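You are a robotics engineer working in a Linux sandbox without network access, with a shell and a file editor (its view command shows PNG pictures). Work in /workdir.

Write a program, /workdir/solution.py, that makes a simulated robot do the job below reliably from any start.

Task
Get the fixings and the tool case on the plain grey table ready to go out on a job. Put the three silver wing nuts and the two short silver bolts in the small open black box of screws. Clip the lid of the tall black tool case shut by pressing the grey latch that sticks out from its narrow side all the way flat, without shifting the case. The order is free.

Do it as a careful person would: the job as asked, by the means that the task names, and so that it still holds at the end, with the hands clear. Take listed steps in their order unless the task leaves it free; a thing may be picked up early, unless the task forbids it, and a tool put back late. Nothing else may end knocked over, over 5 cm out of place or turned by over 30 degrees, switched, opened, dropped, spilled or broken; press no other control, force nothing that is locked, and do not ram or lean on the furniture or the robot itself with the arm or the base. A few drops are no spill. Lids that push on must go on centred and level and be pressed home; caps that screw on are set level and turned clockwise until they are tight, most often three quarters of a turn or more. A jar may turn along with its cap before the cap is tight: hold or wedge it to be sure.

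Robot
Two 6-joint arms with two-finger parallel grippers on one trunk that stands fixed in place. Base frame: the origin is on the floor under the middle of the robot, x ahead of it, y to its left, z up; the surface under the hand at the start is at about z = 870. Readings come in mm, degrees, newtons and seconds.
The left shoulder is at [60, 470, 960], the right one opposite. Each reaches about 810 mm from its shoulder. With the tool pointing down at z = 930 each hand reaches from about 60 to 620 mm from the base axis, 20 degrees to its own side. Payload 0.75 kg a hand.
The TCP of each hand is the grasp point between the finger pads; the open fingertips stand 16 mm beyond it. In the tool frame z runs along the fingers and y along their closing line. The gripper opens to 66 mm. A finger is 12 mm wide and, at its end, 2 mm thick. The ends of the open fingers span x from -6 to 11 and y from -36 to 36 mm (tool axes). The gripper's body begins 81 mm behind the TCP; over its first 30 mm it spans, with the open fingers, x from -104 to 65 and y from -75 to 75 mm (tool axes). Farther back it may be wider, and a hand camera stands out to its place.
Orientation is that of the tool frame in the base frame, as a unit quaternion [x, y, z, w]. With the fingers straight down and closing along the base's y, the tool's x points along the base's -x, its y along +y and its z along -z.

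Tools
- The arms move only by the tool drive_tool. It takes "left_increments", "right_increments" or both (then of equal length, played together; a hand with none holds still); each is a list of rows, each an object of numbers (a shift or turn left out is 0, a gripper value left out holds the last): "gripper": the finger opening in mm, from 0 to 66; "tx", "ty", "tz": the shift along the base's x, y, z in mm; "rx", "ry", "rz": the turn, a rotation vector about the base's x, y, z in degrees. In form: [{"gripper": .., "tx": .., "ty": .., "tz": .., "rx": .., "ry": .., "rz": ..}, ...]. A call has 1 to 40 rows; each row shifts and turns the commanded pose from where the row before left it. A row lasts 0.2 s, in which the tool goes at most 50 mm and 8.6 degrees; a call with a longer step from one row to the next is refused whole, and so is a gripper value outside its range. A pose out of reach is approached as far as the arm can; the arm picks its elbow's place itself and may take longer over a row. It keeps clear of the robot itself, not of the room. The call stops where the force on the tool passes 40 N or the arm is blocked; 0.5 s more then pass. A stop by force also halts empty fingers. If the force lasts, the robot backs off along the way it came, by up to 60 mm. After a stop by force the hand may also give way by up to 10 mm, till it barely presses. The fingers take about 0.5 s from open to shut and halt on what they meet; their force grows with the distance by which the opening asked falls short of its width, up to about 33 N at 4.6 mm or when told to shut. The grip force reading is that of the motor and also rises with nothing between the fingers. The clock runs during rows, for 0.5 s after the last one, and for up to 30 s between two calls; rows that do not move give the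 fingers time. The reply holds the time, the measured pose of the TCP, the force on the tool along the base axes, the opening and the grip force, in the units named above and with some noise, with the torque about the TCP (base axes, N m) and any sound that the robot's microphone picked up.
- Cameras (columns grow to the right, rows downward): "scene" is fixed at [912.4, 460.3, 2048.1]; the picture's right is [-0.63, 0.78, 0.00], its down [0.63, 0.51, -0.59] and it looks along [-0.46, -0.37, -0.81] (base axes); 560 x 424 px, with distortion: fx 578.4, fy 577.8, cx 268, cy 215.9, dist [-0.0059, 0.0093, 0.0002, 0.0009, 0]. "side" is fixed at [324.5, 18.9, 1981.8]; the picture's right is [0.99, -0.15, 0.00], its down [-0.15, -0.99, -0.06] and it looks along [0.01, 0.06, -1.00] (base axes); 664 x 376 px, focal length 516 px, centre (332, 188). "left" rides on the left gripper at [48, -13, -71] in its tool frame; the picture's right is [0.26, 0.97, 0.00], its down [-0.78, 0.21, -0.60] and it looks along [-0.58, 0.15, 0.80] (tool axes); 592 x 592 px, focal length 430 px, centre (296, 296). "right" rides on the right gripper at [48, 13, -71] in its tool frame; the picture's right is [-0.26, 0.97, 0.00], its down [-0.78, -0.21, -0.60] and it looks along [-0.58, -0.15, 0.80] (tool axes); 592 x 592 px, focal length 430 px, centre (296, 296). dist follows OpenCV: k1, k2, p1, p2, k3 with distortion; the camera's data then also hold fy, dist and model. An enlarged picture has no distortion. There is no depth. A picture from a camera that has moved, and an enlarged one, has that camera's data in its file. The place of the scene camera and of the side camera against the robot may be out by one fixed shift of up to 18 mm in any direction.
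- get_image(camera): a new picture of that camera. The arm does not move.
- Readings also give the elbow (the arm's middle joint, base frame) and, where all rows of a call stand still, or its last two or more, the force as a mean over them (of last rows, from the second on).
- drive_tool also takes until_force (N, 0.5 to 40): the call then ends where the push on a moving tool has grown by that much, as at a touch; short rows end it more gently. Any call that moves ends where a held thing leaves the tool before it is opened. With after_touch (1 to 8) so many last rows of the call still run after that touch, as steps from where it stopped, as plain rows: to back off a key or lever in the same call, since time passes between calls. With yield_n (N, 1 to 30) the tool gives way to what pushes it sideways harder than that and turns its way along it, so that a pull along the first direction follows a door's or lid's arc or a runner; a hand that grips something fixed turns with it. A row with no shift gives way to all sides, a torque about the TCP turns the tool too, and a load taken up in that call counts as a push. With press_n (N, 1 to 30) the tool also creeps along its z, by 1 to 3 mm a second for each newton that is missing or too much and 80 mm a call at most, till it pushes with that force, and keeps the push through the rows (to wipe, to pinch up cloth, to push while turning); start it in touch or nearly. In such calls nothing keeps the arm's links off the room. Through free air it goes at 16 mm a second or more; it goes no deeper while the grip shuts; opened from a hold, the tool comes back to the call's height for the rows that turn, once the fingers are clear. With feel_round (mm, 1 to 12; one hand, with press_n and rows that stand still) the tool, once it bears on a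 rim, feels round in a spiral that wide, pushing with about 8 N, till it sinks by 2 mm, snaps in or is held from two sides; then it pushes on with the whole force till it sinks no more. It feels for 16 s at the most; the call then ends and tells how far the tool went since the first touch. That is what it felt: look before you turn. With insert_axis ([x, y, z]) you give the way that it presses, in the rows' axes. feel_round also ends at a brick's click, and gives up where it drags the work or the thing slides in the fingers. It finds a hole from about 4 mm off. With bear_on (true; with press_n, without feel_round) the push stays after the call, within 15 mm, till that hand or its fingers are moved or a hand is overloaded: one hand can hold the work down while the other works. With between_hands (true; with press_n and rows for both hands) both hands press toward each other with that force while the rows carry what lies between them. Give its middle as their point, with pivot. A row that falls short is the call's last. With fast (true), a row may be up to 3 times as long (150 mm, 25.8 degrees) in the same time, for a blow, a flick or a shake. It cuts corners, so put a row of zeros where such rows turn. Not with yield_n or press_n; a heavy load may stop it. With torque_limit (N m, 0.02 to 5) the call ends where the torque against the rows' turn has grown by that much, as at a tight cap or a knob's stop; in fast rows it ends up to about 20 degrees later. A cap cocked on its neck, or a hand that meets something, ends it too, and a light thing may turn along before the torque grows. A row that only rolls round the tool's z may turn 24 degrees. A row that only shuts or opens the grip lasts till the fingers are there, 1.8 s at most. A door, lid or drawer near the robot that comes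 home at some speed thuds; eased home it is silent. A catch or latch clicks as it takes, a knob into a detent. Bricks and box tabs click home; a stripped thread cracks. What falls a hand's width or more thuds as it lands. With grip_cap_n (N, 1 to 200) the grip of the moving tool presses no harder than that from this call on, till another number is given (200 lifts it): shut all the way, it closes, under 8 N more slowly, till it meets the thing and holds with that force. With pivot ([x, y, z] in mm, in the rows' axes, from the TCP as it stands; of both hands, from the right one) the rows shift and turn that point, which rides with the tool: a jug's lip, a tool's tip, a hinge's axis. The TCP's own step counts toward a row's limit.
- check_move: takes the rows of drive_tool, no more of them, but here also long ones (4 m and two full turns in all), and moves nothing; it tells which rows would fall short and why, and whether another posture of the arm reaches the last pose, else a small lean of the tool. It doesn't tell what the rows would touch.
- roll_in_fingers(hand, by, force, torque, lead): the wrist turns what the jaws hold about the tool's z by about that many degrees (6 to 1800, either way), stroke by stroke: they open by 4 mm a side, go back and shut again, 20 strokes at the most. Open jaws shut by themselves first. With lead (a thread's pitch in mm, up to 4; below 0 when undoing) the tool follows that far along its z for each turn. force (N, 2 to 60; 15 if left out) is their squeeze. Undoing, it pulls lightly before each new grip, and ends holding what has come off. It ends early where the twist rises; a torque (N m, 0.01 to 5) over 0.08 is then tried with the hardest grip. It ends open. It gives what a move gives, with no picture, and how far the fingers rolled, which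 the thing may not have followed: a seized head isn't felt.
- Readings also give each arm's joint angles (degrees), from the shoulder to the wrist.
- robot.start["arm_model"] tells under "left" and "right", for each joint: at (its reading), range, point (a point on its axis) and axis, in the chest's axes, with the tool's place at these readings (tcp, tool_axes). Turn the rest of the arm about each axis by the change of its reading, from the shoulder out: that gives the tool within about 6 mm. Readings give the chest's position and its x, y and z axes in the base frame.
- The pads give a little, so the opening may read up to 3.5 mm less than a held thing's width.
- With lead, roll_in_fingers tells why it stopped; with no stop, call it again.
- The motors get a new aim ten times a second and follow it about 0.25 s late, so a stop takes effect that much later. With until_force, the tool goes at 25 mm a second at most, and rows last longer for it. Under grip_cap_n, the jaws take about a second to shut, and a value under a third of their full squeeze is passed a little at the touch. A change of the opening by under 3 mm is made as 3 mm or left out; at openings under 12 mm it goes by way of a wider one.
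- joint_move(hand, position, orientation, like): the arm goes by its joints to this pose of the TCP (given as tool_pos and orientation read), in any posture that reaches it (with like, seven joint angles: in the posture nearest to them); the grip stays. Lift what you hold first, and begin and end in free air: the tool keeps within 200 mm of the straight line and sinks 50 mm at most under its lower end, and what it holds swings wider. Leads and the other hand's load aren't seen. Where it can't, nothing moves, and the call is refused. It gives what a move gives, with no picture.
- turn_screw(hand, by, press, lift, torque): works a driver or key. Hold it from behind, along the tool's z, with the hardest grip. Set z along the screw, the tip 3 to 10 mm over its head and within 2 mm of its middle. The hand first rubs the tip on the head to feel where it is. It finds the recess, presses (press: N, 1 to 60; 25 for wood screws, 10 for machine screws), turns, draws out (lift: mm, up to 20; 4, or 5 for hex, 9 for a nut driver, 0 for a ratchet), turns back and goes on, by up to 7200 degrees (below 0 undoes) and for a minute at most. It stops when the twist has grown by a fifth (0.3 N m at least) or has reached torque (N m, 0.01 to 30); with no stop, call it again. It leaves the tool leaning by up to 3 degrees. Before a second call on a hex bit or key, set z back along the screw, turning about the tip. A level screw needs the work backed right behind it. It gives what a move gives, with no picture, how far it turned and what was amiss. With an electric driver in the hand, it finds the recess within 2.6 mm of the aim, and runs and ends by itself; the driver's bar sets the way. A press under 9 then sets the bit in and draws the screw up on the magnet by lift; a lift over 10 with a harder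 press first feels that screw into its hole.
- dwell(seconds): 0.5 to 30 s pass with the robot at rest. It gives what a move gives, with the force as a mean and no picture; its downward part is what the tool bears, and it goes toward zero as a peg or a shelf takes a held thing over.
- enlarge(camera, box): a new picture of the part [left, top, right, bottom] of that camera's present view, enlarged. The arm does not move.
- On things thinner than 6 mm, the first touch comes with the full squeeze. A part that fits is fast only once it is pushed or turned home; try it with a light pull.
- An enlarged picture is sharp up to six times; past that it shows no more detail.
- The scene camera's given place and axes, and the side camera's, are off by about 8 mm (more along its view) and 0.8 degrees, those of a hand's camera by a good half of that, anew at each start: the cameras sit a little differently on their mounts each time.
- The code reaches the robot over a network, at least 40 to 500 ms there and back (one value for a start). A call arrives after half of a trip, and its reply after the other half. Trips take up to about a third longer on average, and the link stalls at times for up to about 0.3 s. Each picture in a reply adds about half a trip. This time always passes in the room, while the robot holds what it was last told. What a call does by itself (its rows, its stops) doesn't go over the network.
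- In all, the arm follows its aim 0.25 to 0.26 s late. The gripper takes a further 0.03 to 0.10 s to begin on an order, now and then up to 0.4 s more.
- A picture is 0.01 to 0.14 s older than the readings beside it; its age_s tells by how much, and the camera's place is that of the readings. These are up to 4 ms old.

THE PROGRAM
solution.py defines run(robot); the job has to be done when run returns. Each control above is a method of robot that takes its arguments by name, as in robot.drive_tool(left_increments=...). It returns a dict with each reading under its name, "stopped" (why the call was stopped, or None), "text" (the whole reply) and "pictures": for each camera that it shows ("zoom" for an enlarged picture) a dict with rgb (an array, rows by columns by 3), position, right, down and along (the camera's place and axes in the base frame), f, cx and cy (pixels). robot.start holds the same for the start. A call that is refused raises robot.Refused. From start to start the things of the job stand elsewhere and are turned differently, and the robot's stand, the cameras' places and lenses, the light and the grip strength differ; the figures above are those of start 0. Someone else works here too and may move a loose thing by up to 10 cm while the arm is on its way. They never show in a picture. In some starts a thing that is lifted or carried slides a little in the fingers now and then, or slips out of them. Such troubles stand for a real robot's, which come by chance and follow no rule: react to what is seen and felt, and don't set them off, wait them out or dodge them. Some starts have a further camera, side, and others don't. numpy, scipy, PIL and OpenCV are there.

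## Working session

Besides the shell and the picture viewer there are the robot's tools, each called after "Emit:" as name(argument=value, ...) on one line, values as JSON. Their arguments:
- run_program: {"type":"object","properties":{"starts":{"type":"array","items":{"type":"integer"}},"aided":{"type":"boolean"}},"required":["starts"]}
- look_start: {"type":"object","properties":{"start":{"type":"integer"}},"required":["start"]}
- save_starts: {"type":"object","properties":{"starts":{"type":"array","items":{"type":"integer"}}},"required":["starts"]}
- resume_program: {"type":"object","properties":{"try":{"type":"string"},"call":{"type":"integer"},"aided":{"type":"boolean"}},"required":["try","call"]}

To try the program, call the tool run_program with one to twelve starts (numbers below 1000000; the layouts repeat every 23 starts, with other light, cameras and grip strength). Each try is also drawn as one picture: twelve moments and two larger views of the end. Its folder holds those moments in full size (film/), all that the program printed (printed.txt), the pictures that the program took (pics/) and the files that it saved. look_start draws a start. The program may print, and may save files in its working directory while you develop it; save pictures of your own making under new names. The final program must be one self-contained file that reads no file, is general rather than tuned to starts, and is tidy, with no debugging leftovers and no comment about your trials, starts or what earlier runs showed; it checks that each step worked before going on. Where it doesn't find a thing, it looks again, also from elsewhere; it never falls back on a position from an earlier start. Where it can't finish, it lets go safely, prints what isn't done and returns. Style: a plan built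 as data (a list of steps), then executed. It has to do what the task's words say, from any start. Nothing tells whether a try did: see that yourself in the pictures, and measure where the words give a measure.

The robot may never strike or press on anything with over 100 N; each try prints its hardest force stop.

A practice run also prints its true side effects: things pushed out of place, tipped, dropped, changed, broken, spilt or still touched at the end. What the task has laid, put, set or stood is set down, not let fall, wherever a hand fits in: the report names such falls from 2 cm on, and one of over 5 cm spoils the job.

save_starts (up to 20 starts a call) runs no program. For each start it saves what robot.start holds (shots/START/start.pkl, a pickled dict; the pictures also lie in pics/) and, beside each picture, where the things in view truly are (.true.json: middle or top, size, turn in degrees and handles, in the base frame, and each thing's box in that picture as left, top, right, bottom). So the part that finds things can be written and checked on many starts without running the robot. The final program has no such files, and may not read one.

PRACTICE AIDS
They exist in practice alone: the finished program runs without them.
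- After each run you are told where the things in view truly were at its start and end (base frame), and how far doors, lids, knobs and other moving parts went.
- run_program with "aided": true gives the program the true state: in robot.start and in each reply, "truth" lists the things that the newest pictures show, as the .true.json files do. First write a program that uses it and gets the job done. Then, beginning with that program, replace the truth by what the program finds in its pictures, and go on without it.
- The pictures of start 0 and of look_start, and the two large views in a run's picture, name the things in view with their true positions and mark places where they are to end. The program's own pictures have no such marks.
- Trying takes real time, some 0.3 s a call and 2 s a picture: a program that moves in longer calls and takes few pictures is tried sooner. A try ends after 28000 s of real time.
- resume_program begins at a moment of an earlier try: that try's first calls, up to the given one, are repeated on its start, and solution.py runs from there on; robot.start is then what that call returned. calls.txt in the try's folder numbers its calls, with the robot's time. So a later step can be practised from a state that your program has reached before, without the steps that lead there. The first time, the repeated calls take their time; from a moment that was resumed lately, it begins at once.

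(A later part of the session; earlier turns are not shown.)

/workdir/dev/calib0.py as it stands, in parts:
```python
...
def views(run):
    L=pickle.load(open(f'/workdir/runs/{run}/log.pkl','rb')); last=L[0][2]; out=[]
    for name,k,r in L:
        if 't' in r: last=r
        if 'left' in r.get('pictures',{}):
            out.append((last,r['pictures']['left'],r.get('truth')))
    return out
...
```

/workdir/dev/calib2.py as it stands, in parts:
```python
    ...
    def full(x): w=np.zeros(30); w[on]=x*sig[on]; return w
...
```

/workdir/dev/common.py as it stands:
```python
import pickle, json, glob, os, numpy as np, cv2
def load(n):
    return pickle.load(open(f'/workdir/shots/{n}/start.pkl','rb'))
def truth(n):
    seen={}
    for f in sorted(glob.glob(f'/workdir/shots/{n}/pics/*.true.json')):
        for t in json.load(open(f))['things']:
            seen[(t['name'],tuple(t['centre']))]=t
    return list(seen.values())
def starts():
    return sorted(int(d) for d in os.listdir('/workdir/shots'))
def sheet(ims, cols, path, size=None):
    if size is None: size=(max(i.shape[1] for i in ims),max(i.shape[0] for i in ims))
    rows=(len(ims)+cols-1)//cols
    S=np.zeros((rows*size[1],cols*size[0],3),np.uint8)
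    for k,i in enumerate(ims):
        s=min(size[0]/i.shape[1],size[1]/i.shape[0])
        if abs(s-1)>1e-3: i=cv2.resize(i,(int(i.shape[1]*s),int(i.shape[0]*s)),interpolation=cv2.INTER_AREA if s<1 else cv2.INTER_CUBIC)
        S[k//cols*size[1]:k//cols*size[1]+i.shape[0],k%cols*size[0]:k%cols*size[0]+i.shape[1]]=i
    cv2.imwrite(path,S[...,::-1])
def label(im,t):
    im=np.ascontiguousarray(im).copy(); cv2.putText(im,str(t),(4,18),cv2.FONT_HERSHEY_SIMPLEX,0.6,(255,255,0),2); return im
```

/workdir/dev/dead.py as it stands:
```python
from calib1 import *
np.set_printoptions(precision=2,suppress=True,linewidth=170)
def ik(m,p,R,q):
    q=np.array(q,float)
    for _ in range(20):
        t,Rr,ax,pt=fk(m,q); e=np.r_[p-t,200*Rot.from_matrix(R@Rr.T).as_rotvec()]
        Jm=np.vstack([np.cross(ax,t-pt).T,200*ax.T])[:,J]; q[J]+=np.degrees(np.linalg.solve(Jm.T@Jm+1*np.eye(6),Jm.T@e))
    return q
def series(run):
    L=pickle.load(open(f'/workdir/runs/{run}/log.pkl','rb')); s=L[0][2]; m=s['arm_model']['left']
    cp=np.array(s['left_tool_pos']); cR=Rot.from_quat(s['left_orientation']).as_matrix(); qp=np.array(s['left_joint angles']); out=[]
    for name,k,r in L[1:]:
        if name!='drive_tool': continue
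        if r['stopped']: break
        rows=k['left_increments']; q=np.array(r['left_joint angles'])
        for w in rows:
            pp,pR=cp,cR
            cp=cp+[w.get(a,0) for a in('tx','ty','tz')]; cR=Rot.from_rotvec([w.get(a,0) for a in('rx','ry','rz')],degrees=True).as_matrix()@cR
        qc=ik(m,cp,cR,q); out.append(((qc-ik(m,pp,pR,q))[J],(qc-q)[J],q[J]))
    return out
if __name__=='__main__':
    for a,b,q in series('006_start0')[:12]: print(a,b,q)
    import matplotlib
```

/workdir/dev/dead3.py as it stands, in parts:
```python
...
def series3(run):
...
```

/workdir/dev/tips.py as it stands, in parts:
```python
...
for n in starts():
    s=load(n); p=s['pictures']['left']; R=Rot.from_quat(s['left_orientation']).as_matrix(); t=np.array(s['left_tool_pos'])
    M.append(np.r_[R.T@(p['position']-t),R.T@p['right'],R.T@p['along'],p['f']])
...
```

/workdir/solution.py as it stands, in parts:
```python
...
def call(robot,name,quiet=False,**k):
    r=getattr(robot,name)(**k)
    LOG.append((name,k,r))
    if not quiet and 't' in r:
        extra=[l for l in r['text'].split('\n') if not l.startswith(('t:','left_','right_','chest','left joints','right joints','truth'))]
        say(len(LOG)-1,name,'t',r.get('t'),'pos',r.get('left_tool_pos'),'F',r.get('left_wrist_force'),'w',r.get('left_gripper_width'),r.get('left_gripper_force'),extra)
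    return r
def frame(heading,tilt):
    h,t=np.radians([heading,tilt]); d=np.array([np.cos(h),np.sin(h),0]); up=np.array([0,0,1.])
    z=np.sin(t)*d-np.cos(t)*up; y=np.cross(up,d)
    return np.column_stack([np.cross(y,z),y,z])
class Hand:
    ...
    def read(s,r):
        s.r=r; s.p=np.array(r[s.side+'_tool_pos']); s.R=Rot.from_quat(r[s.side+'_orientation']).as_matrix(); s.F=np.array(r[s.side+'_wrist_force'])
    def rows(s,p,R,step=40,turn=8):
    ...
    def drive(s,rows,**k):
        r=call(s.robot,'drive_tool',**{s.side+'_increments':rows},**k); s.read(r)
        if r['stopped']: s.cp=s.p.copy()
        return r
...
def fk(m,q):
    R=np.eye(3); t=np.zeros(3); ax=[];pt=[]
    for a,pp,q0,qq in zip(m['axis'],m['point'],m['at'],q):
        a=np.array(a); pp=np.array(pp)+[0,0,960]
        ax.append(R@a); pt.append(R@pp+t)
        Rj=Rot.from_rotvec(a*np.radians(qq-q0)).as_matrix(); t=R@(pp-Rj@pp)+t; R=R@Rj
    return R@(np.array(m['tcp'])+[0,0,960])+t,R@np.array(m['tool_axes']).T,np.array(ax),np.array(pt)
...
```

```bash
cd /workdir/dev; cat > dead4.py <<'E'
from dead3 import *
for run in ['007_start11','007_start4']:
    d,e,tau=series3(run); L=pickle.load(open(f'/workdir/runs/{run}/log.pkl','rb')); m=L[0][2]['arm_model']['left']
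    A=[];b=[];jj=[]
    for i in range(len(d)):
        if i%10==0: continue
        r=L[i+1][2]; t,R,ax,pt=fk(m,r['left_joint angles']); Jm=np.vstack([np.cross(ax,t-pt).T,ax.T])[:,J]; Ji=np.linalg.inv(Jm)
        C=np.c_[np.degrees(Ji[:,:3]),Ji[:,3:],Ji[:,3:]@R]
        for j in range(6):
            o=np.eye(6)[j]; A.append(np.r_[C[j],o*np.sign(d[i,j]),o*tau[i,j],o]); b.append(e[i,j]); jj.append(j)
    A=np.array(A);b=np.array(b);jj=np.array(jj)
    for nm,cols in [('cart',np.r_[0:6,9:21]),('cart+tool',np.r_[0:21]),('joint',np.r_[9:27]),('all',np.r_[0:27])]:
        x=np.zeros(27); B=A[:,cols]; x[cols]=np.linalg.solve(B.T@B+0.02*np.eye(len(cols)),B.T@b); r=A@x-b
        print(run,nm,'res',np.array([r[jj==j].std() for j in range(6)]),'\n    cart',x[:9],'dead',x[9:15],'sag',x[15:21],'off',x[21:])
E
python3 dead4.py
```

```text
007_start11 cart res [0.22 0.24 0.32 0.4  0.41 0.43] 
    cart [ 0.41 -2.   -6.75  0.76  0.2   0.48  0.    0.    0.  ] dead [0.2  1.13 0.49 0.26 0.31 0.2 ] sag [ 0.   -0.17 -0.2   0.22 -0.    0.26] off [0. 0. 0. 0. 0. 0.]
007_start11 cart+tool res [0.11 0.18 0.29 0.17 0.22 0.21] 
    cart [ 2.16 -2.59 -6.39  0.18  0.11  0.05 -0.74  0.49  0.02] dead [0.19 1.11 0.48 0.26 0.3  0.2 ] sag [ 0.   -0.21 -0.09 -0.35 -0.47 -1.07] off [0. 0. 0. 0. 0. 0.]
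007_start11 joint res [0.31 0.36 0.52 0.66 0.69 0.61] 
    cart [0. 0. 0. 0. 0. 0. 0. 0. 0.] dead [0.19 1.14 0.49 0.29 0.32 0.23] sag [ 0.   -0.37 -0.05  0.41  1.04  0.55] off [ 0.42  2.09 -0.52 -0.6  -0.76  0.62]
007_start11 all res [0.11 0.17 0.28 0.18 0.21 0.2 ] 
    cart [ 2.89 -2.88 -6.    0.32 -0.01 -0.04 -0.77  0.45  0.04] dead [0.2  1.11 0.46 0.26 0.3  0.19] sag [ 0.   -0.15 -0.19 -0.31 -0.26 -1.14] off [-0.07 -0.44  0.64  0.24 -0.15 -0.02]
007_start4 cart res [0.29 0.34 0.43 0.41 0.43 0.49] 
    cart [ 0.48 -1.64 -6.24  0.55  0.2   0.43  0.    0.    0.  ] dead [0.15 1.08 0.42 0.28 0.32 0.17] sag [ 0.   -0.15 -0.2   0.38  0.35  2.13] off [0. 0. 0. 0. 0. 0.]
007_start4 cart+tool res [0.17 0.27 0.36 0.21 0.23 0.33] 
    cart [ 2.46 -2.38 -5.74 -0.13  0.03 -0.1  -0.81  0.59 -0.08] dead [0.14 1.07 0.4  0.27 0.31 0.16] sag [ 0.   -0.19 -0.07 -0.27 -0.12  0.2 ] off [0. 0. 0. 0. 0. 0.]
007_start4 joint res [0.34 0.39 0.55 0.61 0.6  0.61] 
    cart [0. 0. 0. 0. 0. 0. 0. 0. 0.] dead [0.14 1.1  0.41 0.3  0.33 0.19] sag [ 0.   -0.36 -0.12  0.39  1.02  1.94] off [ 0.32  2.1  -0.21 -0.42 -0.69  0.41]
007_start4 all res [0.17 0.26 0.35 0.21 0.23 0.33] 
    cart [ 2.83 -2.   -6.03 -0.06  0.04 -0.09 -0.84  0.57 -0.06] dead [0.14 1.07 0.4  0.27 0.32 0.16] sag [ 0.   -0.16 -0.21 -0.25 -0.08  0.13] off [ 0.06 -0.23  0.53  0.07 -0.    0.04]
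```

```bash
cd /workdir
mkdir -p dev/src; cat > dev/src/10_head.py <<'E'
"""Clip the tool case shut and put the wing nuts and the bolts in the box of screws.

Lengths are in mm and angles in radians, in the robot's base frame.  The working hand
first calibrates its own camera and joints from a round of pictures; every later place
is measured with that camera just before it is needed.
"""
import itertools
from dataclasses import dataclass

import cv2
import numpy as np
from scipy import ndimage, optimize
from scipy.spatial.transform import Rotation

DEG = np.pi / 180
UP = np.array([0.0, 0.0, 1.0])

# The things of the job.
TABLE_HEIGHT = 870.0
PART_COUNT = 5
PART_SIZE = np.array([40.0, 14.0, 19.0])
NUT_HOLE, NUT_HUB, NUT_HUB_HEIGHT = 3.2, 6.0, 10.0
NUT_WING, NUT_WING_HEIGHT = 17.0, 18.5
BOLT_LENGTH, BOLT_HEIGHT = 34.0, 4.5
BOX_FOOT = np.array([110.0, 70.0])
BOX_RIM = np.array([96.0, 57.0])
BOX_HEIGHT, BOX_FLOOR = 52.0, 4.0
CASE_SIZE = np.array([320.0, 180.0, 400.0])
CASE_HANDLE = (np.array([0.0, 20.0, 420.0]), np.array([150.0, 30.0, 44.0]))
LATCH_PIVOT = np.array([166.0, -62.0, 200.0])
LATCH_LENGTH, LATCH_HEIGHT, LATCH_INNER, LATCH_OUTER = 69.0, 80.0, 3.0, 7.0
LATCH_WIDEST = 80 * DEG

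# The robot.
FINGERTIP = np.array([3.0, 0.0, 16.0])
FINGERTIP_CORNER = 9.0
WIDE_OPEN = 66.0
JOINT_BAND = np.array([0.15, 1.0, 0.4, 0.22, 0.26, 0.15]) * DEG
SHOULDER_SAG = 0.0027 * DEG
JOINT_DOUBT = np.array([0.1, 0.7, 1.0, 1.5, 2.0, 3.0]) * DEG
MOUNT_DOUBT = np.array([0.4 * DEG] * 3 + [3.0] * 3)
LONGEST_REACH = 586.0


class Trouble(Exception):
    """A step did not work."""


# ---------------------------------------------------------------- geometry

def turn(axis, angle):
    """Rotation matrices about the x (0), y (1) or z (2) axis."""
    angle = np.asarray(angle, float)
    i, j = (axis + 1) % 3, (axis + 2) % 3
    matrix = np.zeros(angle.shape + (3, 3))
    matrix[..., axis, axis] = 1
    matrix[..., i, i] = matrix[..., j, j] = np.cos(angle)
    matrix[..., j, i] = np.sin(angle)
    matrix[..., i, j] = -np.sin(angle)
    return matrix


def attitude(heading, tilt, lean=0.0):
    """Tool axes with the fingers tilted from straight down toward a heading, and leant aside."""
    return turn(2, heading) @ turn(1, np.pi - np.asarray(tilt)) @ turn(0, lean)


def level(angle):
    """The level unit vector at this angle from the x axis."""
    return turn(2, angle)[..., 0]


def bearing(vector):
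    return np.arctan2(vector[..., 1], vector[..., 0])


def wrap(angle, period=2 * np.pi):
    return (angle + period / 2) % period - period / 2


def length(vector):
    return np.linalg.norm(vector, axis=-1)


def grid(*axes):
    """Every combination of the given values, one combination a row."""
    return np.stack(np.meshgrid(*axes, indexing="ij"), -1).reshape(-1, len(axes)).astype(float)


@dataclass
class Block:
    """An upright cuboid."""
    centre: np.ndarray
    size: np.ndarray
    yaw: float = 0.0

    def distance(self, points):
        excess = np.abs((points - self.centre) @ turn(2, self.yaw)) - np.asarray(self.size) / 2
        return length(np.maximum(excess, 0)) + np.minimum(excess.max(-1), 0)

    def sides(self, spacing):
        """Points that tile the four upright faces, and each tile's outward area."""
        points, areas = [], []
        for axis, sign in itertools.product((0, 1), (-1, 1)):
            counts = np.ceil(np.asarray(self.size) / spacing).astype(int)
            counts[axis] = 1
            tiles = grid(*[(np.arange(n) + 0.5) / n - 0.5 for n in counts])
            tiles[:, axis] = sign / 2
            area = np.zeros_like(tiles)
            area[:, axis] = sign * np.prod(self.size) / self.size[axis] / len(tiles)
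            points.append(tiles * self.size)
            areas.append(area)
        axes = turn(2, self.yaw)
        return self.centre + np.vstack(points) @ axes.T, np.vstack(areas) @ axes.T


@dataclass
class Thing:
    """Something that stands on the table: the middle of its foot and its turn."""
    foot: np.ndarray
    yaw: float

    def at(self, offset):
        return self.foot + np.asarray(offset, float) @ turn(2, self.yaw).T

    def block(self, size):
        return Block(self.at([0, 0, size[2] / 2]), np.asarray(size, float), self.yaw)


@dataclass
class Part(Thing):
    """A wing nut or a bolt, with its long way along its yaw."""
    score: float = 0.0
    upright_nut: bool = False


@dataclass
class Case(Thing):
    """The tool case.  Its yaw points out of the narrow side that bears the latch."""
    opening: float = LATCH_WIDEST

    def on_latch(self, opening, along, outward):
        """A point in the frame of the latch, when that stands open by this angle."""
        way = self.yaw + np.pi / 2 - opening
        return self.at(LATCH_PIVOT) + along * level(way) + outward * level(way - np.pi / 2)

    def plate(self):
        middle = self.on_latch(self.opening, LATCH_LENGTH / 2, (LATCH_INNER + LATCH_OUTER) / 2)
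        size = np.array([LATCH_LENGTH, LATCH_OUTER - LATCH_INNER, LATCH_HEIGHT])
        return Block(middle, size, self.yaw + np.pi / 2 - self.opening)

    def blocks(self):
        return [self.block(CASE_SIZE), Block(self.at(CASE_HANDLE[0]), CASE_HANDLE[1], self.yaw), self.plate()]
E
cat > dev/src/20_view.py <<'E'


# ---------------------------------------------------------------- pictures

class View:
    """A picture and the place of its camera."""

    def __init__(self, picture):
        self.rgb = picture["rgb"]
        self.grey = cv2.cvtColor(self.rgb, cv2.COLOR_RGB2GRAY).astype(np.float32)
        self.position = np.array(picture["position"], float)
        self.axes = np.array([picture["right"], picture["down"], picture["along"]], float)
        self.focal = np.array([picture["f"], picture.get("fy", picture["f"])])
        self.centre = np.array([picture["cx"], picture["cy"]])
        self.free = np.ones(self.grey.shape, np.float32)

    def project(self, points):
        seen = (points - self.position) @ self.axes.T
        pixels = seen[..., :2] / np.maximum(seen[..., 2:], 1e-3) * self.focal + self.centre
        return np.clip(pixels, -1e4, 1e4)

    def sample(self, image, points):
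        """The image's values where these points show; 0 outside the picture."""
        pixels = self.project(points).astype(np.float32)
        rows = pixels if pixels.ndim == 3 else pixels.reshape(1, -1, 2)
        values = cv2.remap(image, rows, None, cv2.INTER_LINEAR, borderValue=0)
        return values.reshape(pixels.shape[:-1] + image.shape[2:])


class HandView(View):
    """A hand camera's picture, with what is needed to correct the camera's place."""

    def __init__(self, picture, joints, opening):
        super().__init__(picture)
        self.joints, self.opening = joints, opening
        self.given = self.position, self.axes
E
cat > dev/src/30_hand.py <<'E'


# ---------------------------------------------------------------- the arms

def outline(xs, ys, zs, spacing=14.0):
    """Points on the surface of a cuboid."""
    points = grid(*[np.linspace(a, b, int(np.ceil((b - a) / spacing)) + 1) for a, b in (xs, ys, zs)])
    return points[((points == points.min(0)) | (points == points.max(0))).any(1)]


GRIPPER_BODY = np.vstack([
    outline((-22, 22), (-75, 75), (-95, -72), 20),
    outline((-62, 22), (-30, 30), (-135, -100), 25),
    outline((-108, -62), (-24, 24), (-135, -91), 24),
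    outline((42, 66), (-24, 24), (-92, -68), 16),
])
FINGER_PROFILE = [(16, -3, 9, 2), (3, -8, 13, 7), (-10, -13, 17, 12), (-20, -17, 20, 15),
                  (-32, -21, 24, 17), (-50, -28, 29, 20), (-68, -20, 20, 20)]


def finger_points(opening):
    """Points on both fingers, in tool axes; the profile's rows hold z, both x limits and the thickness."""
    one = np.vstack([grid(np.linspace(low, high, 3), [opening / 2, opening / 2 + thick], [z])
                     for z, low, high, thick in FINGER_PROFILE])
    return np.vstack([one, one * [1, -1, 1]])


class Hand:
    """One arm.  Its joints are heading, shoulder, elbow, forearm roll, wrist bend and spin."""

    def __init__(self, robot, side):
        self.robot, self.side = robot, side
        model = robot.start["arm_model"][side]
        points = np.array(model["point"] + [model["tcp"]])
        self.shoulder = points[1] + robot.start["chest position"]
        self.links = length(points[[3, 5, 7]] - points[[1, 3, 5]])
        self.offsets = np.zeros(6)
        self.mount_error = np.zeros(6)
        self.lag = np.zeros(6)
        self.take(robot.start)
        position, axes = self.forward(self.read_joints)
        camera = View(robot.start["pictures"][side])
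        self.camera = View(robot.start["pictures"][side])
        self.mount = (camera.position - position) @ axes, camera.axes @ axes

    # Kinematics

    def skeleton(self, joints):
        """Elbow, wrist and the tool's axes."""
        heading, shoulder, elbow, roll, bend, spin = np.moveaxis(joints, -1, 0)
        upper = turn(2, heading) @ turn(1, shoulder)
        fore = upper @ turn(1, elbow)
        at_elbow = self.shoulder + self.links[0] * upper[..., 2]
        at_wrist = at_elbow + self.links[1] * fore[..., 2]
        return at_elbow, at_wrist, fore @ turn(2, roll) @ turn(1, bend) @ turn(2, spin)

    def forward(self, joints):
        _, wrist, axes = self.skeleton(joints)
        return wrist + self.links[2] * axes[..., 2], axes

    def inverse(self, position, axes):
        """The joints for a tool pose, with the elbow up; stretched where it is out of reach."""
        upper, fore, hand = self.links
        wrist = position - hand * axes[..., 2] - self.shoulder
        elbow = np.arccos(np.clip((length(wrist) ** 2 - upper ** 2 - fore ** 2) / (2 * upper * fore), -1, 1))
        shoulder = (np.arctan2(length(wrist[..., :2]), wrist[..., 2])
                    - np.arctan2(fore * np.sin(elbow), upper + fore * np.cos(elbow)))
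        rest = np.swapaxes(turn(2, bearing(wrist)) @ turn(1, shoulder + elbow), -1, -2) @ axes
        return np.stack([bearing(wrist), shoulder, elbow, np.arctan2(rest[..., 1, 2], rest[..., 0, 2]),
                         np.arccos(np.clip(rest[..., 2, 2], -1, 1)),
                         np.arctan2(rest[..., 2, 1], -rest[..., 2, 0])], -1)

    def reach(self, joints):
        return length(self.skeleton(joints)[1] - self.shoulder)

    def comfortable(self, joints):
        """Whether the joints keep away from their limits and from singular postures."""
        low = np.array([-120, -50, 0, -125, 18, -165]) * DEG
        high = np.array([120, 78, 145, 125, 121, 165]) * DEG
        return ((joints > low) & (joints < high)).all(-1) & (self.reach(joints) < LONGEST_REACH)

    def clearance(self, joints, blocks, opening, extra=np.empty((0, 3))):
        """The least distance from the arm, and further points in tool axes, to the blocks."""
        elbow, wrist, axes = self.skeleton(joints)
        position = wrist + self.links[2] * axes[..., 2]
        hull = np.vstack([GRIPPER_BODY, finger_points(opening), extra])
        steps = np.linspace(0, 1, 9)[:, None]
        points = np.concatenate([
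            position[..., None, :] + hull @ np.swapaxes(axes, -1, -2),
            wrist[..., None, :] + steps * (elbow - wrist)[..., None, :],
            wrist[..., None, :] + steps[1:4] * (position - wrist)[..., None, :]], -2)
        radii = np.r_[np.zeros(len(hull)), np.full(12, 36.0)]
        return np.min([(block.distance(points) - radii).min(-1) for block in blocks], 0)

    # Readings

    def take(self, reply):
        self.reply = reply
        axes = Rotation.from_quat(reply[self.side + "_orientation"]).as_matrix()
        self.read_joints = self.inverse(np.array(reply[self.side + "_tool_pos"]), axes)
        self.opening = reply[self.side + "_gripper_width"]

    @property
    def joints(self):
        return self.read_joints + self.offsets

    @property
    def pose(self):
        return self.forward(self.joints)

    @property
    def tip(self):
        position, axes = self.pose
        return position + axes @ FINGERTIP

    def tip_joints(self, tip, axes):
        """The joints that bring the fingertips to this point."""
        return self.inverse(tip - axes @ FINGERTIP, axes)

    # Camera

    def camera_in_tool(self, error):
        """The camera's place and axes in the tool's frame."""
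        return self.mount[0] + error[3:], self.mount[1] @ Rotation.from_rotvec(error[:3]).as_matrix().T

    def camera_pose(self, view, offsets, error):
        """Where the camera truly stood, given the joints' offsets and the mount's error."""
        (read, true), (read_axes, true_axes) = self.forward(view.joints + np.array([np.zeros(6), offsets]))
        place = (view.given[0] - read) @ read_axes + error[3:]
        axes = view.given[1] @ read_axes @ Rotation.from_rotvec(error[:3]).as_matrix().T
        return true + true_axes @ place, axes @ true_axes.T

    def in_picture(self, points, error):
        """The pixels of points given in the tool's frame."""
        self.camera.position, self.camera.axes = self.camera_in_tool(error)
        return self.camera.project(points)

    def correct(self, view):
        """Give the view its calibrated place, and mask the fingers in it."""
        view.position, view.axes = self.camera_pose(view, self.offsets, self.mount_error)
        view.free = np.ones(view.grey.shape, np.float32)
        points = finger_points(view.opening)
        for finger in np.split(points[points[:, 2] > -60], 2):
            pixels = self.in_picture(finger, self.mount_error)
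            cv2.fillConvexPoly(view.free, cv2.convexHull(np.round(pixels).astype(np.int32)), 0.0)
        view.free = cv2.erode(view.free, np.ones((9, 9), np.uint8))
        return view

    def look(self):
        picture = self.robot.get_image(camera=self.side)["pictures"][self.side]
        return self.correct(HandView(picture, self.read_joints, self.opening))

    # Motion

    def drive(self, rows, **options):
        """Play rows; returns why they were stopped, or None."""
        for first in range(0, len(rows), 40):
            self.take(self.robot.drive_tool(**{self.side + "_increments": rows[first:first + 40]}, **options))
            if self.reply["stopped"]:
                self.lag = np.zeros(6)
                break
        return self.reply["stopped"]

    def grip(self, opening):
        self.drive([{"gripper": float(opening)}, {}])

    def rows_between(self, start, goal, step):
        """Rows that take the commanded joints from start to goal."""
        ends, ends_axes = self.forward(np.array([start, goal]))
        count = max(length(ends[1] - ends[0]) / step, np.abs(goal - start).max() / (8 * DEG), 1)
        for count in itertools.count(int(np.ceil(count))):
            places, axes = self.forward(np.linspace(start, goal, count + 1))
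            turns = Rotation.from_matrix(axes[1:] @ np.swapaxes(axes[:-1], -1, -2)).as_rotvec(degrees=True)
            shifts = np.diff(places, axis=0)
            if length(shifts).max() < 45 and length(turns).max() < 8.3:
                return [dict(zip(("tx", "ty", "tz", "rx", "ry", "rz"), row))
                        for row in np.hstack([shifts, turns]).tolist()]

    def aim(self, joints, lag):
        """The joints to command so that the arm comes to rest at the given ones."""
        aim = joints - self.offsets + lag
        aim[1] -= SHOULDER_SAG * length((self.skeleton(joints)[1] - self.shoulder)[:2])
        return aim

    def follow(self, path, step=32.0, pause=False, opening=None, **options):
        """Go through a list of joint vectors, leading each joint by its friction band."""
        expected, lag, rows = self.joints, self.lag, []
        for goal in path:
            moves = np.abs(goal - expected) > 0.05 * DEG
            new_lag = np.where(moves, np.sign(goal - expected) * JOINT_BAND, lag)
            goal = np.where(moves, goal, expected)
            start = self.aim(expected, lag)
            if pause and np.abs(new_lag - lag).max() > JOINT_BAND[2]:
                rows += self.rows_between(start, self.aim(expected, new_lag), 45.0)
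                start = self.aim(expected, new_lag)
            rows += self.rows_between(start, self.aim(goal, new_lag), step) + [{}] * pause
            expected, lag = goal, new_lag
        if opening is not None:
            rows[0]["gripper"] = float(opening)
        stopped = self.drive(rows, **options)
        if not stopped:
            self.lag = np.clip(lag + expected - self.joints, -JOINT_BAND, JOINT_BAND)
        return stopped

    def line(self, tip, axes=None, spacing=12.0):
        """Joint vectors that take the fingertips straight to a point, the tool turning to the axes."""
        start, start_axes = self.tip, self.pose[1]
        swing = Rotation.from_matrix((start_axes if axes is None else axes) @ start_axes.T).as_rotvec()
        shares = np.linspace(0, 1, int(length(tip - start) / spacing) + 2)[1:, None]
        return self.tip_joints(start + shares * (tip - start),
                               Rotation.from_rotvec(shares * swing).as_matrix() @ start_axes)

    def settle(self, tip, axes, tolerance=1.5, tries=4, **options):
        """Bring the fingertips to a point nearby, correcting until they are there."""
        for _ in range(tries):
            if length(tip - self.tip) < tolerance and np.trace(axes.T @ self.pose[1]) > 2.998:
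                break
            self.follow(self.line(tip, axes), step=14.0, **options)
        return length(tip - self.tip)
E
cat > dev/src/40_calib.py <<'E'


# ---------------------------------------------------------------- calibration

def matched_rays(views):
    """Features that pairs of views share: the views' numbers, and the rays in their cameras' axes."""
    sift = cv2.SIFT_create(1200, contrastThreshold=0.015)
    found = []
    for view in views:
        mask = cv2.erode(view.free, np.ones((41, 41), np.uint8)).astype(np.uint8)
        points, looks = sift.detectAndCompute(view.grey.astype(np.uint8), mask)
        pixels = np.array([point.pt for point in points]).reshape(-1, 2) - 0.25
        found.append((np.c_[(pixels - view.centre) / view.focal, np.ones(len(pixels))], looks))
    matches = []
    for (i, (rays, looks)), (j, (other_rays, other_looks)) in itertools.combinations(enumerate(found), 2):
        if min(len(rays), len(other_rays)) > 2:
            matches += [np.r_[i, j, rays[best.queryIdx], other_rays[best.trainIdx]]
                        for best, second in cv2.BFMatcher().knnMatch(looks, other_looks, k=2)
                        if best.distance < 0.7 * second.distance]
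    matches = np.reshape(matches, (-1, 8))
    return matches[:, 0].astype(int), matches[:, 1].astype(int), matches[:, 2:5], matches[:, 5:]


def fingertip_corners(opening):
    return np.array([[FINGERTIP_CORNER, sign * opening / 2, FINGERTIP[2]] for sign in (-1, 1)])


def fingertip_pixels(hand, views):
    """Where the fingertips' near corners show.  The fingers are what stays dark in every view."""
    lightest = cv2.GaussianBlur(np.sort([view.grey for view in views], 0)[-2], (0, 0), 0.7)
    corners, zoom, half, pixels = fingertip_corners(views[0].opening), 4, 50, []
    for corner in corners:
        guess = hand.in_picture(corner, np.zeros(6))
        behind = hand.in_picture(corner + [[2, 4 * np.sign(corner[1]), -12], [-10, 0, 0]], np.zeros(6)) - guess
        outward = -(behind / length(behind)[:, None]).sum(0)
        left, top = np.round(guess).astype(int) - half
        patch = cv2.resize(lightest[top:top + 2 * half, left:left + 2 * half], None, fx=zoom, fy=zoom)
        dark = patch < (np.percentile(patch, 2) + np.percentile(patch, 75)) / 2
        labels, _ = ndimage.label(dark)
        rows, columns = np.nonzero(labels == 1 + np.argmax(np.bincount(labels[dark])[1:]))
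        farthest = np.argmax(columns * outward[0] + rows * outward[1])
        pixels.append((np.array([columns[farthest], rows[farthest]]) + 0.5) / zoom - 0.5 + [left, top])
    return np.array(pixels)


def calibrate(hand, views):
    """Fit the joints' offsets and the camera's mount so that matched rays meet and the fingertips fit."""
    first, second, first_rays, second_rays = matched_rays(views)
    corners, corner_pixels = fingertip_corners(views[0].opening), fingertip_pixels(hand, views)
    doubt = np.r_[JOINT_DOUBT, MOUNT_DOUBT]

    def misses(values):
        offsets, error = np.split(values * doubt, 2)
        places, axes = map(np.array, zip(*[hand.camera_pose(view, offsets, error) for view in views]))
        a, b = np.einsum("ni,nij->nj", first_rays, axes[first]), np.einsum("ni,nij->nj", second_rays, axes[second])
        base = places[second] - places[first]
        lines = np.c_[np.einsum("nij,nj->ni", axes[second, :2], np.cross(base, a)),
                      np.einsum("nij,nj->ni", axes[first, :2], np.cross(base, b))]
        rays = views[0].focal[0] * (np.cross(base, a) * b).sum(1) / (length(lines) + 1e-9)
        return np.r_[rays, (hand.in_picture(corners, error) - corner_pixels).ravel(), values]

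    values, count = np.zeros(12), len(first)
    for spread in np.geomspace(12, 0.6, 16):
        now = misses(values)
        slopes = np.array([(misses(values + 1e-3 * unit) - now) / 1e-3 for unit in np.eye(12)]).T
        weights = np.r_[0.7 / (1 + (now[:count] / spread) ** 2) / max(spread, 1), np.full(4, 1.5), np.ones(12)]
        values = values - np.linalg.lstsq(slopes * weights[:, None], now * weights, rcond=None)[0]
    now = np.abs(misses(values))
    if (now[:count] < 1).sum() < 120 or now[count:count + 4].max() > 4:
        raise Trouble("the hand camera could not be calibrated")
    hand.offsets, hand.mount_error = np.split(values * doubt, 2)
    for view in views:
        hand.correct(view)
E
cat > dev/src/50_case.py <<'E'


# ---------------------------------------------------------------- finding the case

def blackness(view, blur):
    """1 where the picture is as black as the case's sides, -1 where it is lighter, 0 on the fingers."""
    dark, light = np.percentile(view.grey[view.free > 0], [2, 85])
    margin = (dark + 0.27 * (light - dark) - cv2.GaussianBlur(view.grey, (0, 0), 0.8)) / (0.1 * (light - dark))
    return cv2.GaussianBlur(np.clip(margin, -1, 1).astype(np.float32) * view.free, (0, 0), blur)


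def cover(view, image, points, areas):
    """The sum of the image over the pixels that tiles facing the camera would cover."""
    sight = view.position - points
    facing = np.maximum((sight * areas).sum(-1), 0)
    depth = np.maximum(-sight @ view.axes[2], 20.0)
    return (view.sample(image, points) * facing * view.focal[0] ** 2 / depth ** 3).sum(-1)


def case_fit(case, views, images, spacing, with_latch):
    """How well the case's black sides, and its grey latch, explain the pictures."""
    body, plate = case.block(CASE_SIZE).sides(spacing), case.plate().sides(2.0)
    return sum(cover(view, image, *body) - 2 * with_latch * cover(view, image, *plate)
               for view, image in zip(views, images))


def refine_case(case, views, with_latch):
    for blur, spacing, reach in ((6.0, 10.0, 12.0), (2.0, 5.0, 3.0)):
        images = [blackness(view, blur) for view in views]

        def moved(step, start=case):
            foot = start.at([step[0], step[1], 0]) + (turn(2, start.yaw) - turn(2, start.yaw + step[2] / 150)) @ (
                LATCH_PIVOT * [1, 0, 0])
            return Case(foot, start.yaw + step[2] / 150, start.opening + step[3] / 50)

        if with_latch:
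            case = max((Case(case.foot, case.yaw, angle) for angle in np.arange(0, 85, 4) * DEG),
                       key=lambda tried: case_fit(tried, views, images, 60.0, True))
        best = optimize.minimize(lambda step: -case_fit(moved(step, case), views, images, spacing, with_latch),
                                 np.zeros(4), method="Nelder-Mead",
                                 options=dict(initial_simplex=reach * np.eye(5, 4, -1), xatol=0.2, fatol=5))
        case = moved(best.x, case)
    return case


def spot_case(view, table):
    """Search a fixed camera's picture for the case, anywhere within the arms' reach."""
    image = blackness(view, 3.0)
    feet = grid(np.arange(250, 800, 25), np.arange(-600, 601, 25), [table])
    found = []
    for yaw in np.arange(0, 180, 10) * DEG:
        points, areas = Case(np.zeros(3), yaw).block(CASE_SIZE).sides(35.0)
        scores = cover(view, image, feet[:, None] + points, areas)
        found.append((scores.max(), Case(feet[scores.argmax()], yaw)))
    score, case = max(found, key=lambda entry: entry[0])
    if score < 0.01 * image.size:
        raise Trouble("the tool case was not seen")
    if level(case.yaw) @ case.foot > 0:
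        case.yaw = wrap(case.yaw + np.pi)
    return refine_case(case, [view], with_latch=False)
E
cat > dev/build.py <<'E'
import glob,sys
src=''.join(open(f).read() for f in sorted(glob.glob('/workdir/dev/src/*.py')))
open('/workdir/dev/sol.py','w').write(src)
for extra in sys.argv[1:]:
    if extra!='final': src+='\n\n'+open('/workdir/dev/'+extra+'.py').read()
if len(sys.argv)>1: open('/workdir/solution.py','w').write(src)
E
cd dev; python3 build.py; cat > t_case.py <<'E'
from common import *
from sol import *
import time
for n in starts():
    s=load(n); t0=time.time(); T=[t for t in truth(n) if t['name']=='black tool case'][0]
    c=spot_case(View(s['pictures']['scene']),870.)
    e=c.at(LATCH_PIVOT)-(np.array(T['centre'])+[87,162,-20])
    print(n,e.round()[:2],round(c.yaw/DEG-90,1),'%.1fs'%(time.time()-t0),end=' | ')
E
python3 t_case.py
```

```text
0 [7. 7.] -1.0 0.8s | 1 [-7. 37.] 1.7 0.8s | 2 [12. 15.] -1.3 0.8s | 3 [-142.  -27.] 72.0 0.8s | 4 [22. 33.] -2.0 0.7s | 5 [13.  5.] -1.7 0.7s | 6 [ 8. -4.] 0.2 0.7s | 7 [25. 38.] -1.1 0.7s | 8 [ 8. -4.] -0.3 0.8s | 9 [-3.  1.] -1.6 0.7s | 10 [ 18. -12.] 1.2 0.7s | 11 [ 8. 10.] 1.2 0.7s | 12 [4. 8.] 1.6 0.7s | 13 [ 2. 11.] -1.0 0.7s | 14 [11.  8.] -0.6 0.8s | 15 [  9. -15.] 0.7 0.8s | 16 [-4.  7.] 0.9 0.7s | 17 [6. 3.] -0.3 0.7s | 18 [-11. -14.] -0.5 0.7s | 19 [ 7. 14.] 0.2 0.7s | 20 [  8. -11.] 0.2 0.7s | 21 [14. -4.] -0.2 0.7s | 22 [20. 19.] -3.4 0.8s | 23 [ 4. 35.] -2.8 0.8s | 24 [ 9. 14.] 0.4 0.8s | 25 [-285. -116.] -252.2 0.8s | 26 [ -5. -26.] -0.3 0.8s | 27 [  2. -17.] -0.7 0.8s | 28 [11. -6.] 0.3 0.8s | 29 [ 3. -7.] -0.6 0.7s | 30 [17. 12.] -1.0 0.8s | 31 [-3.  4.] 0.7 0.7s | 
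```

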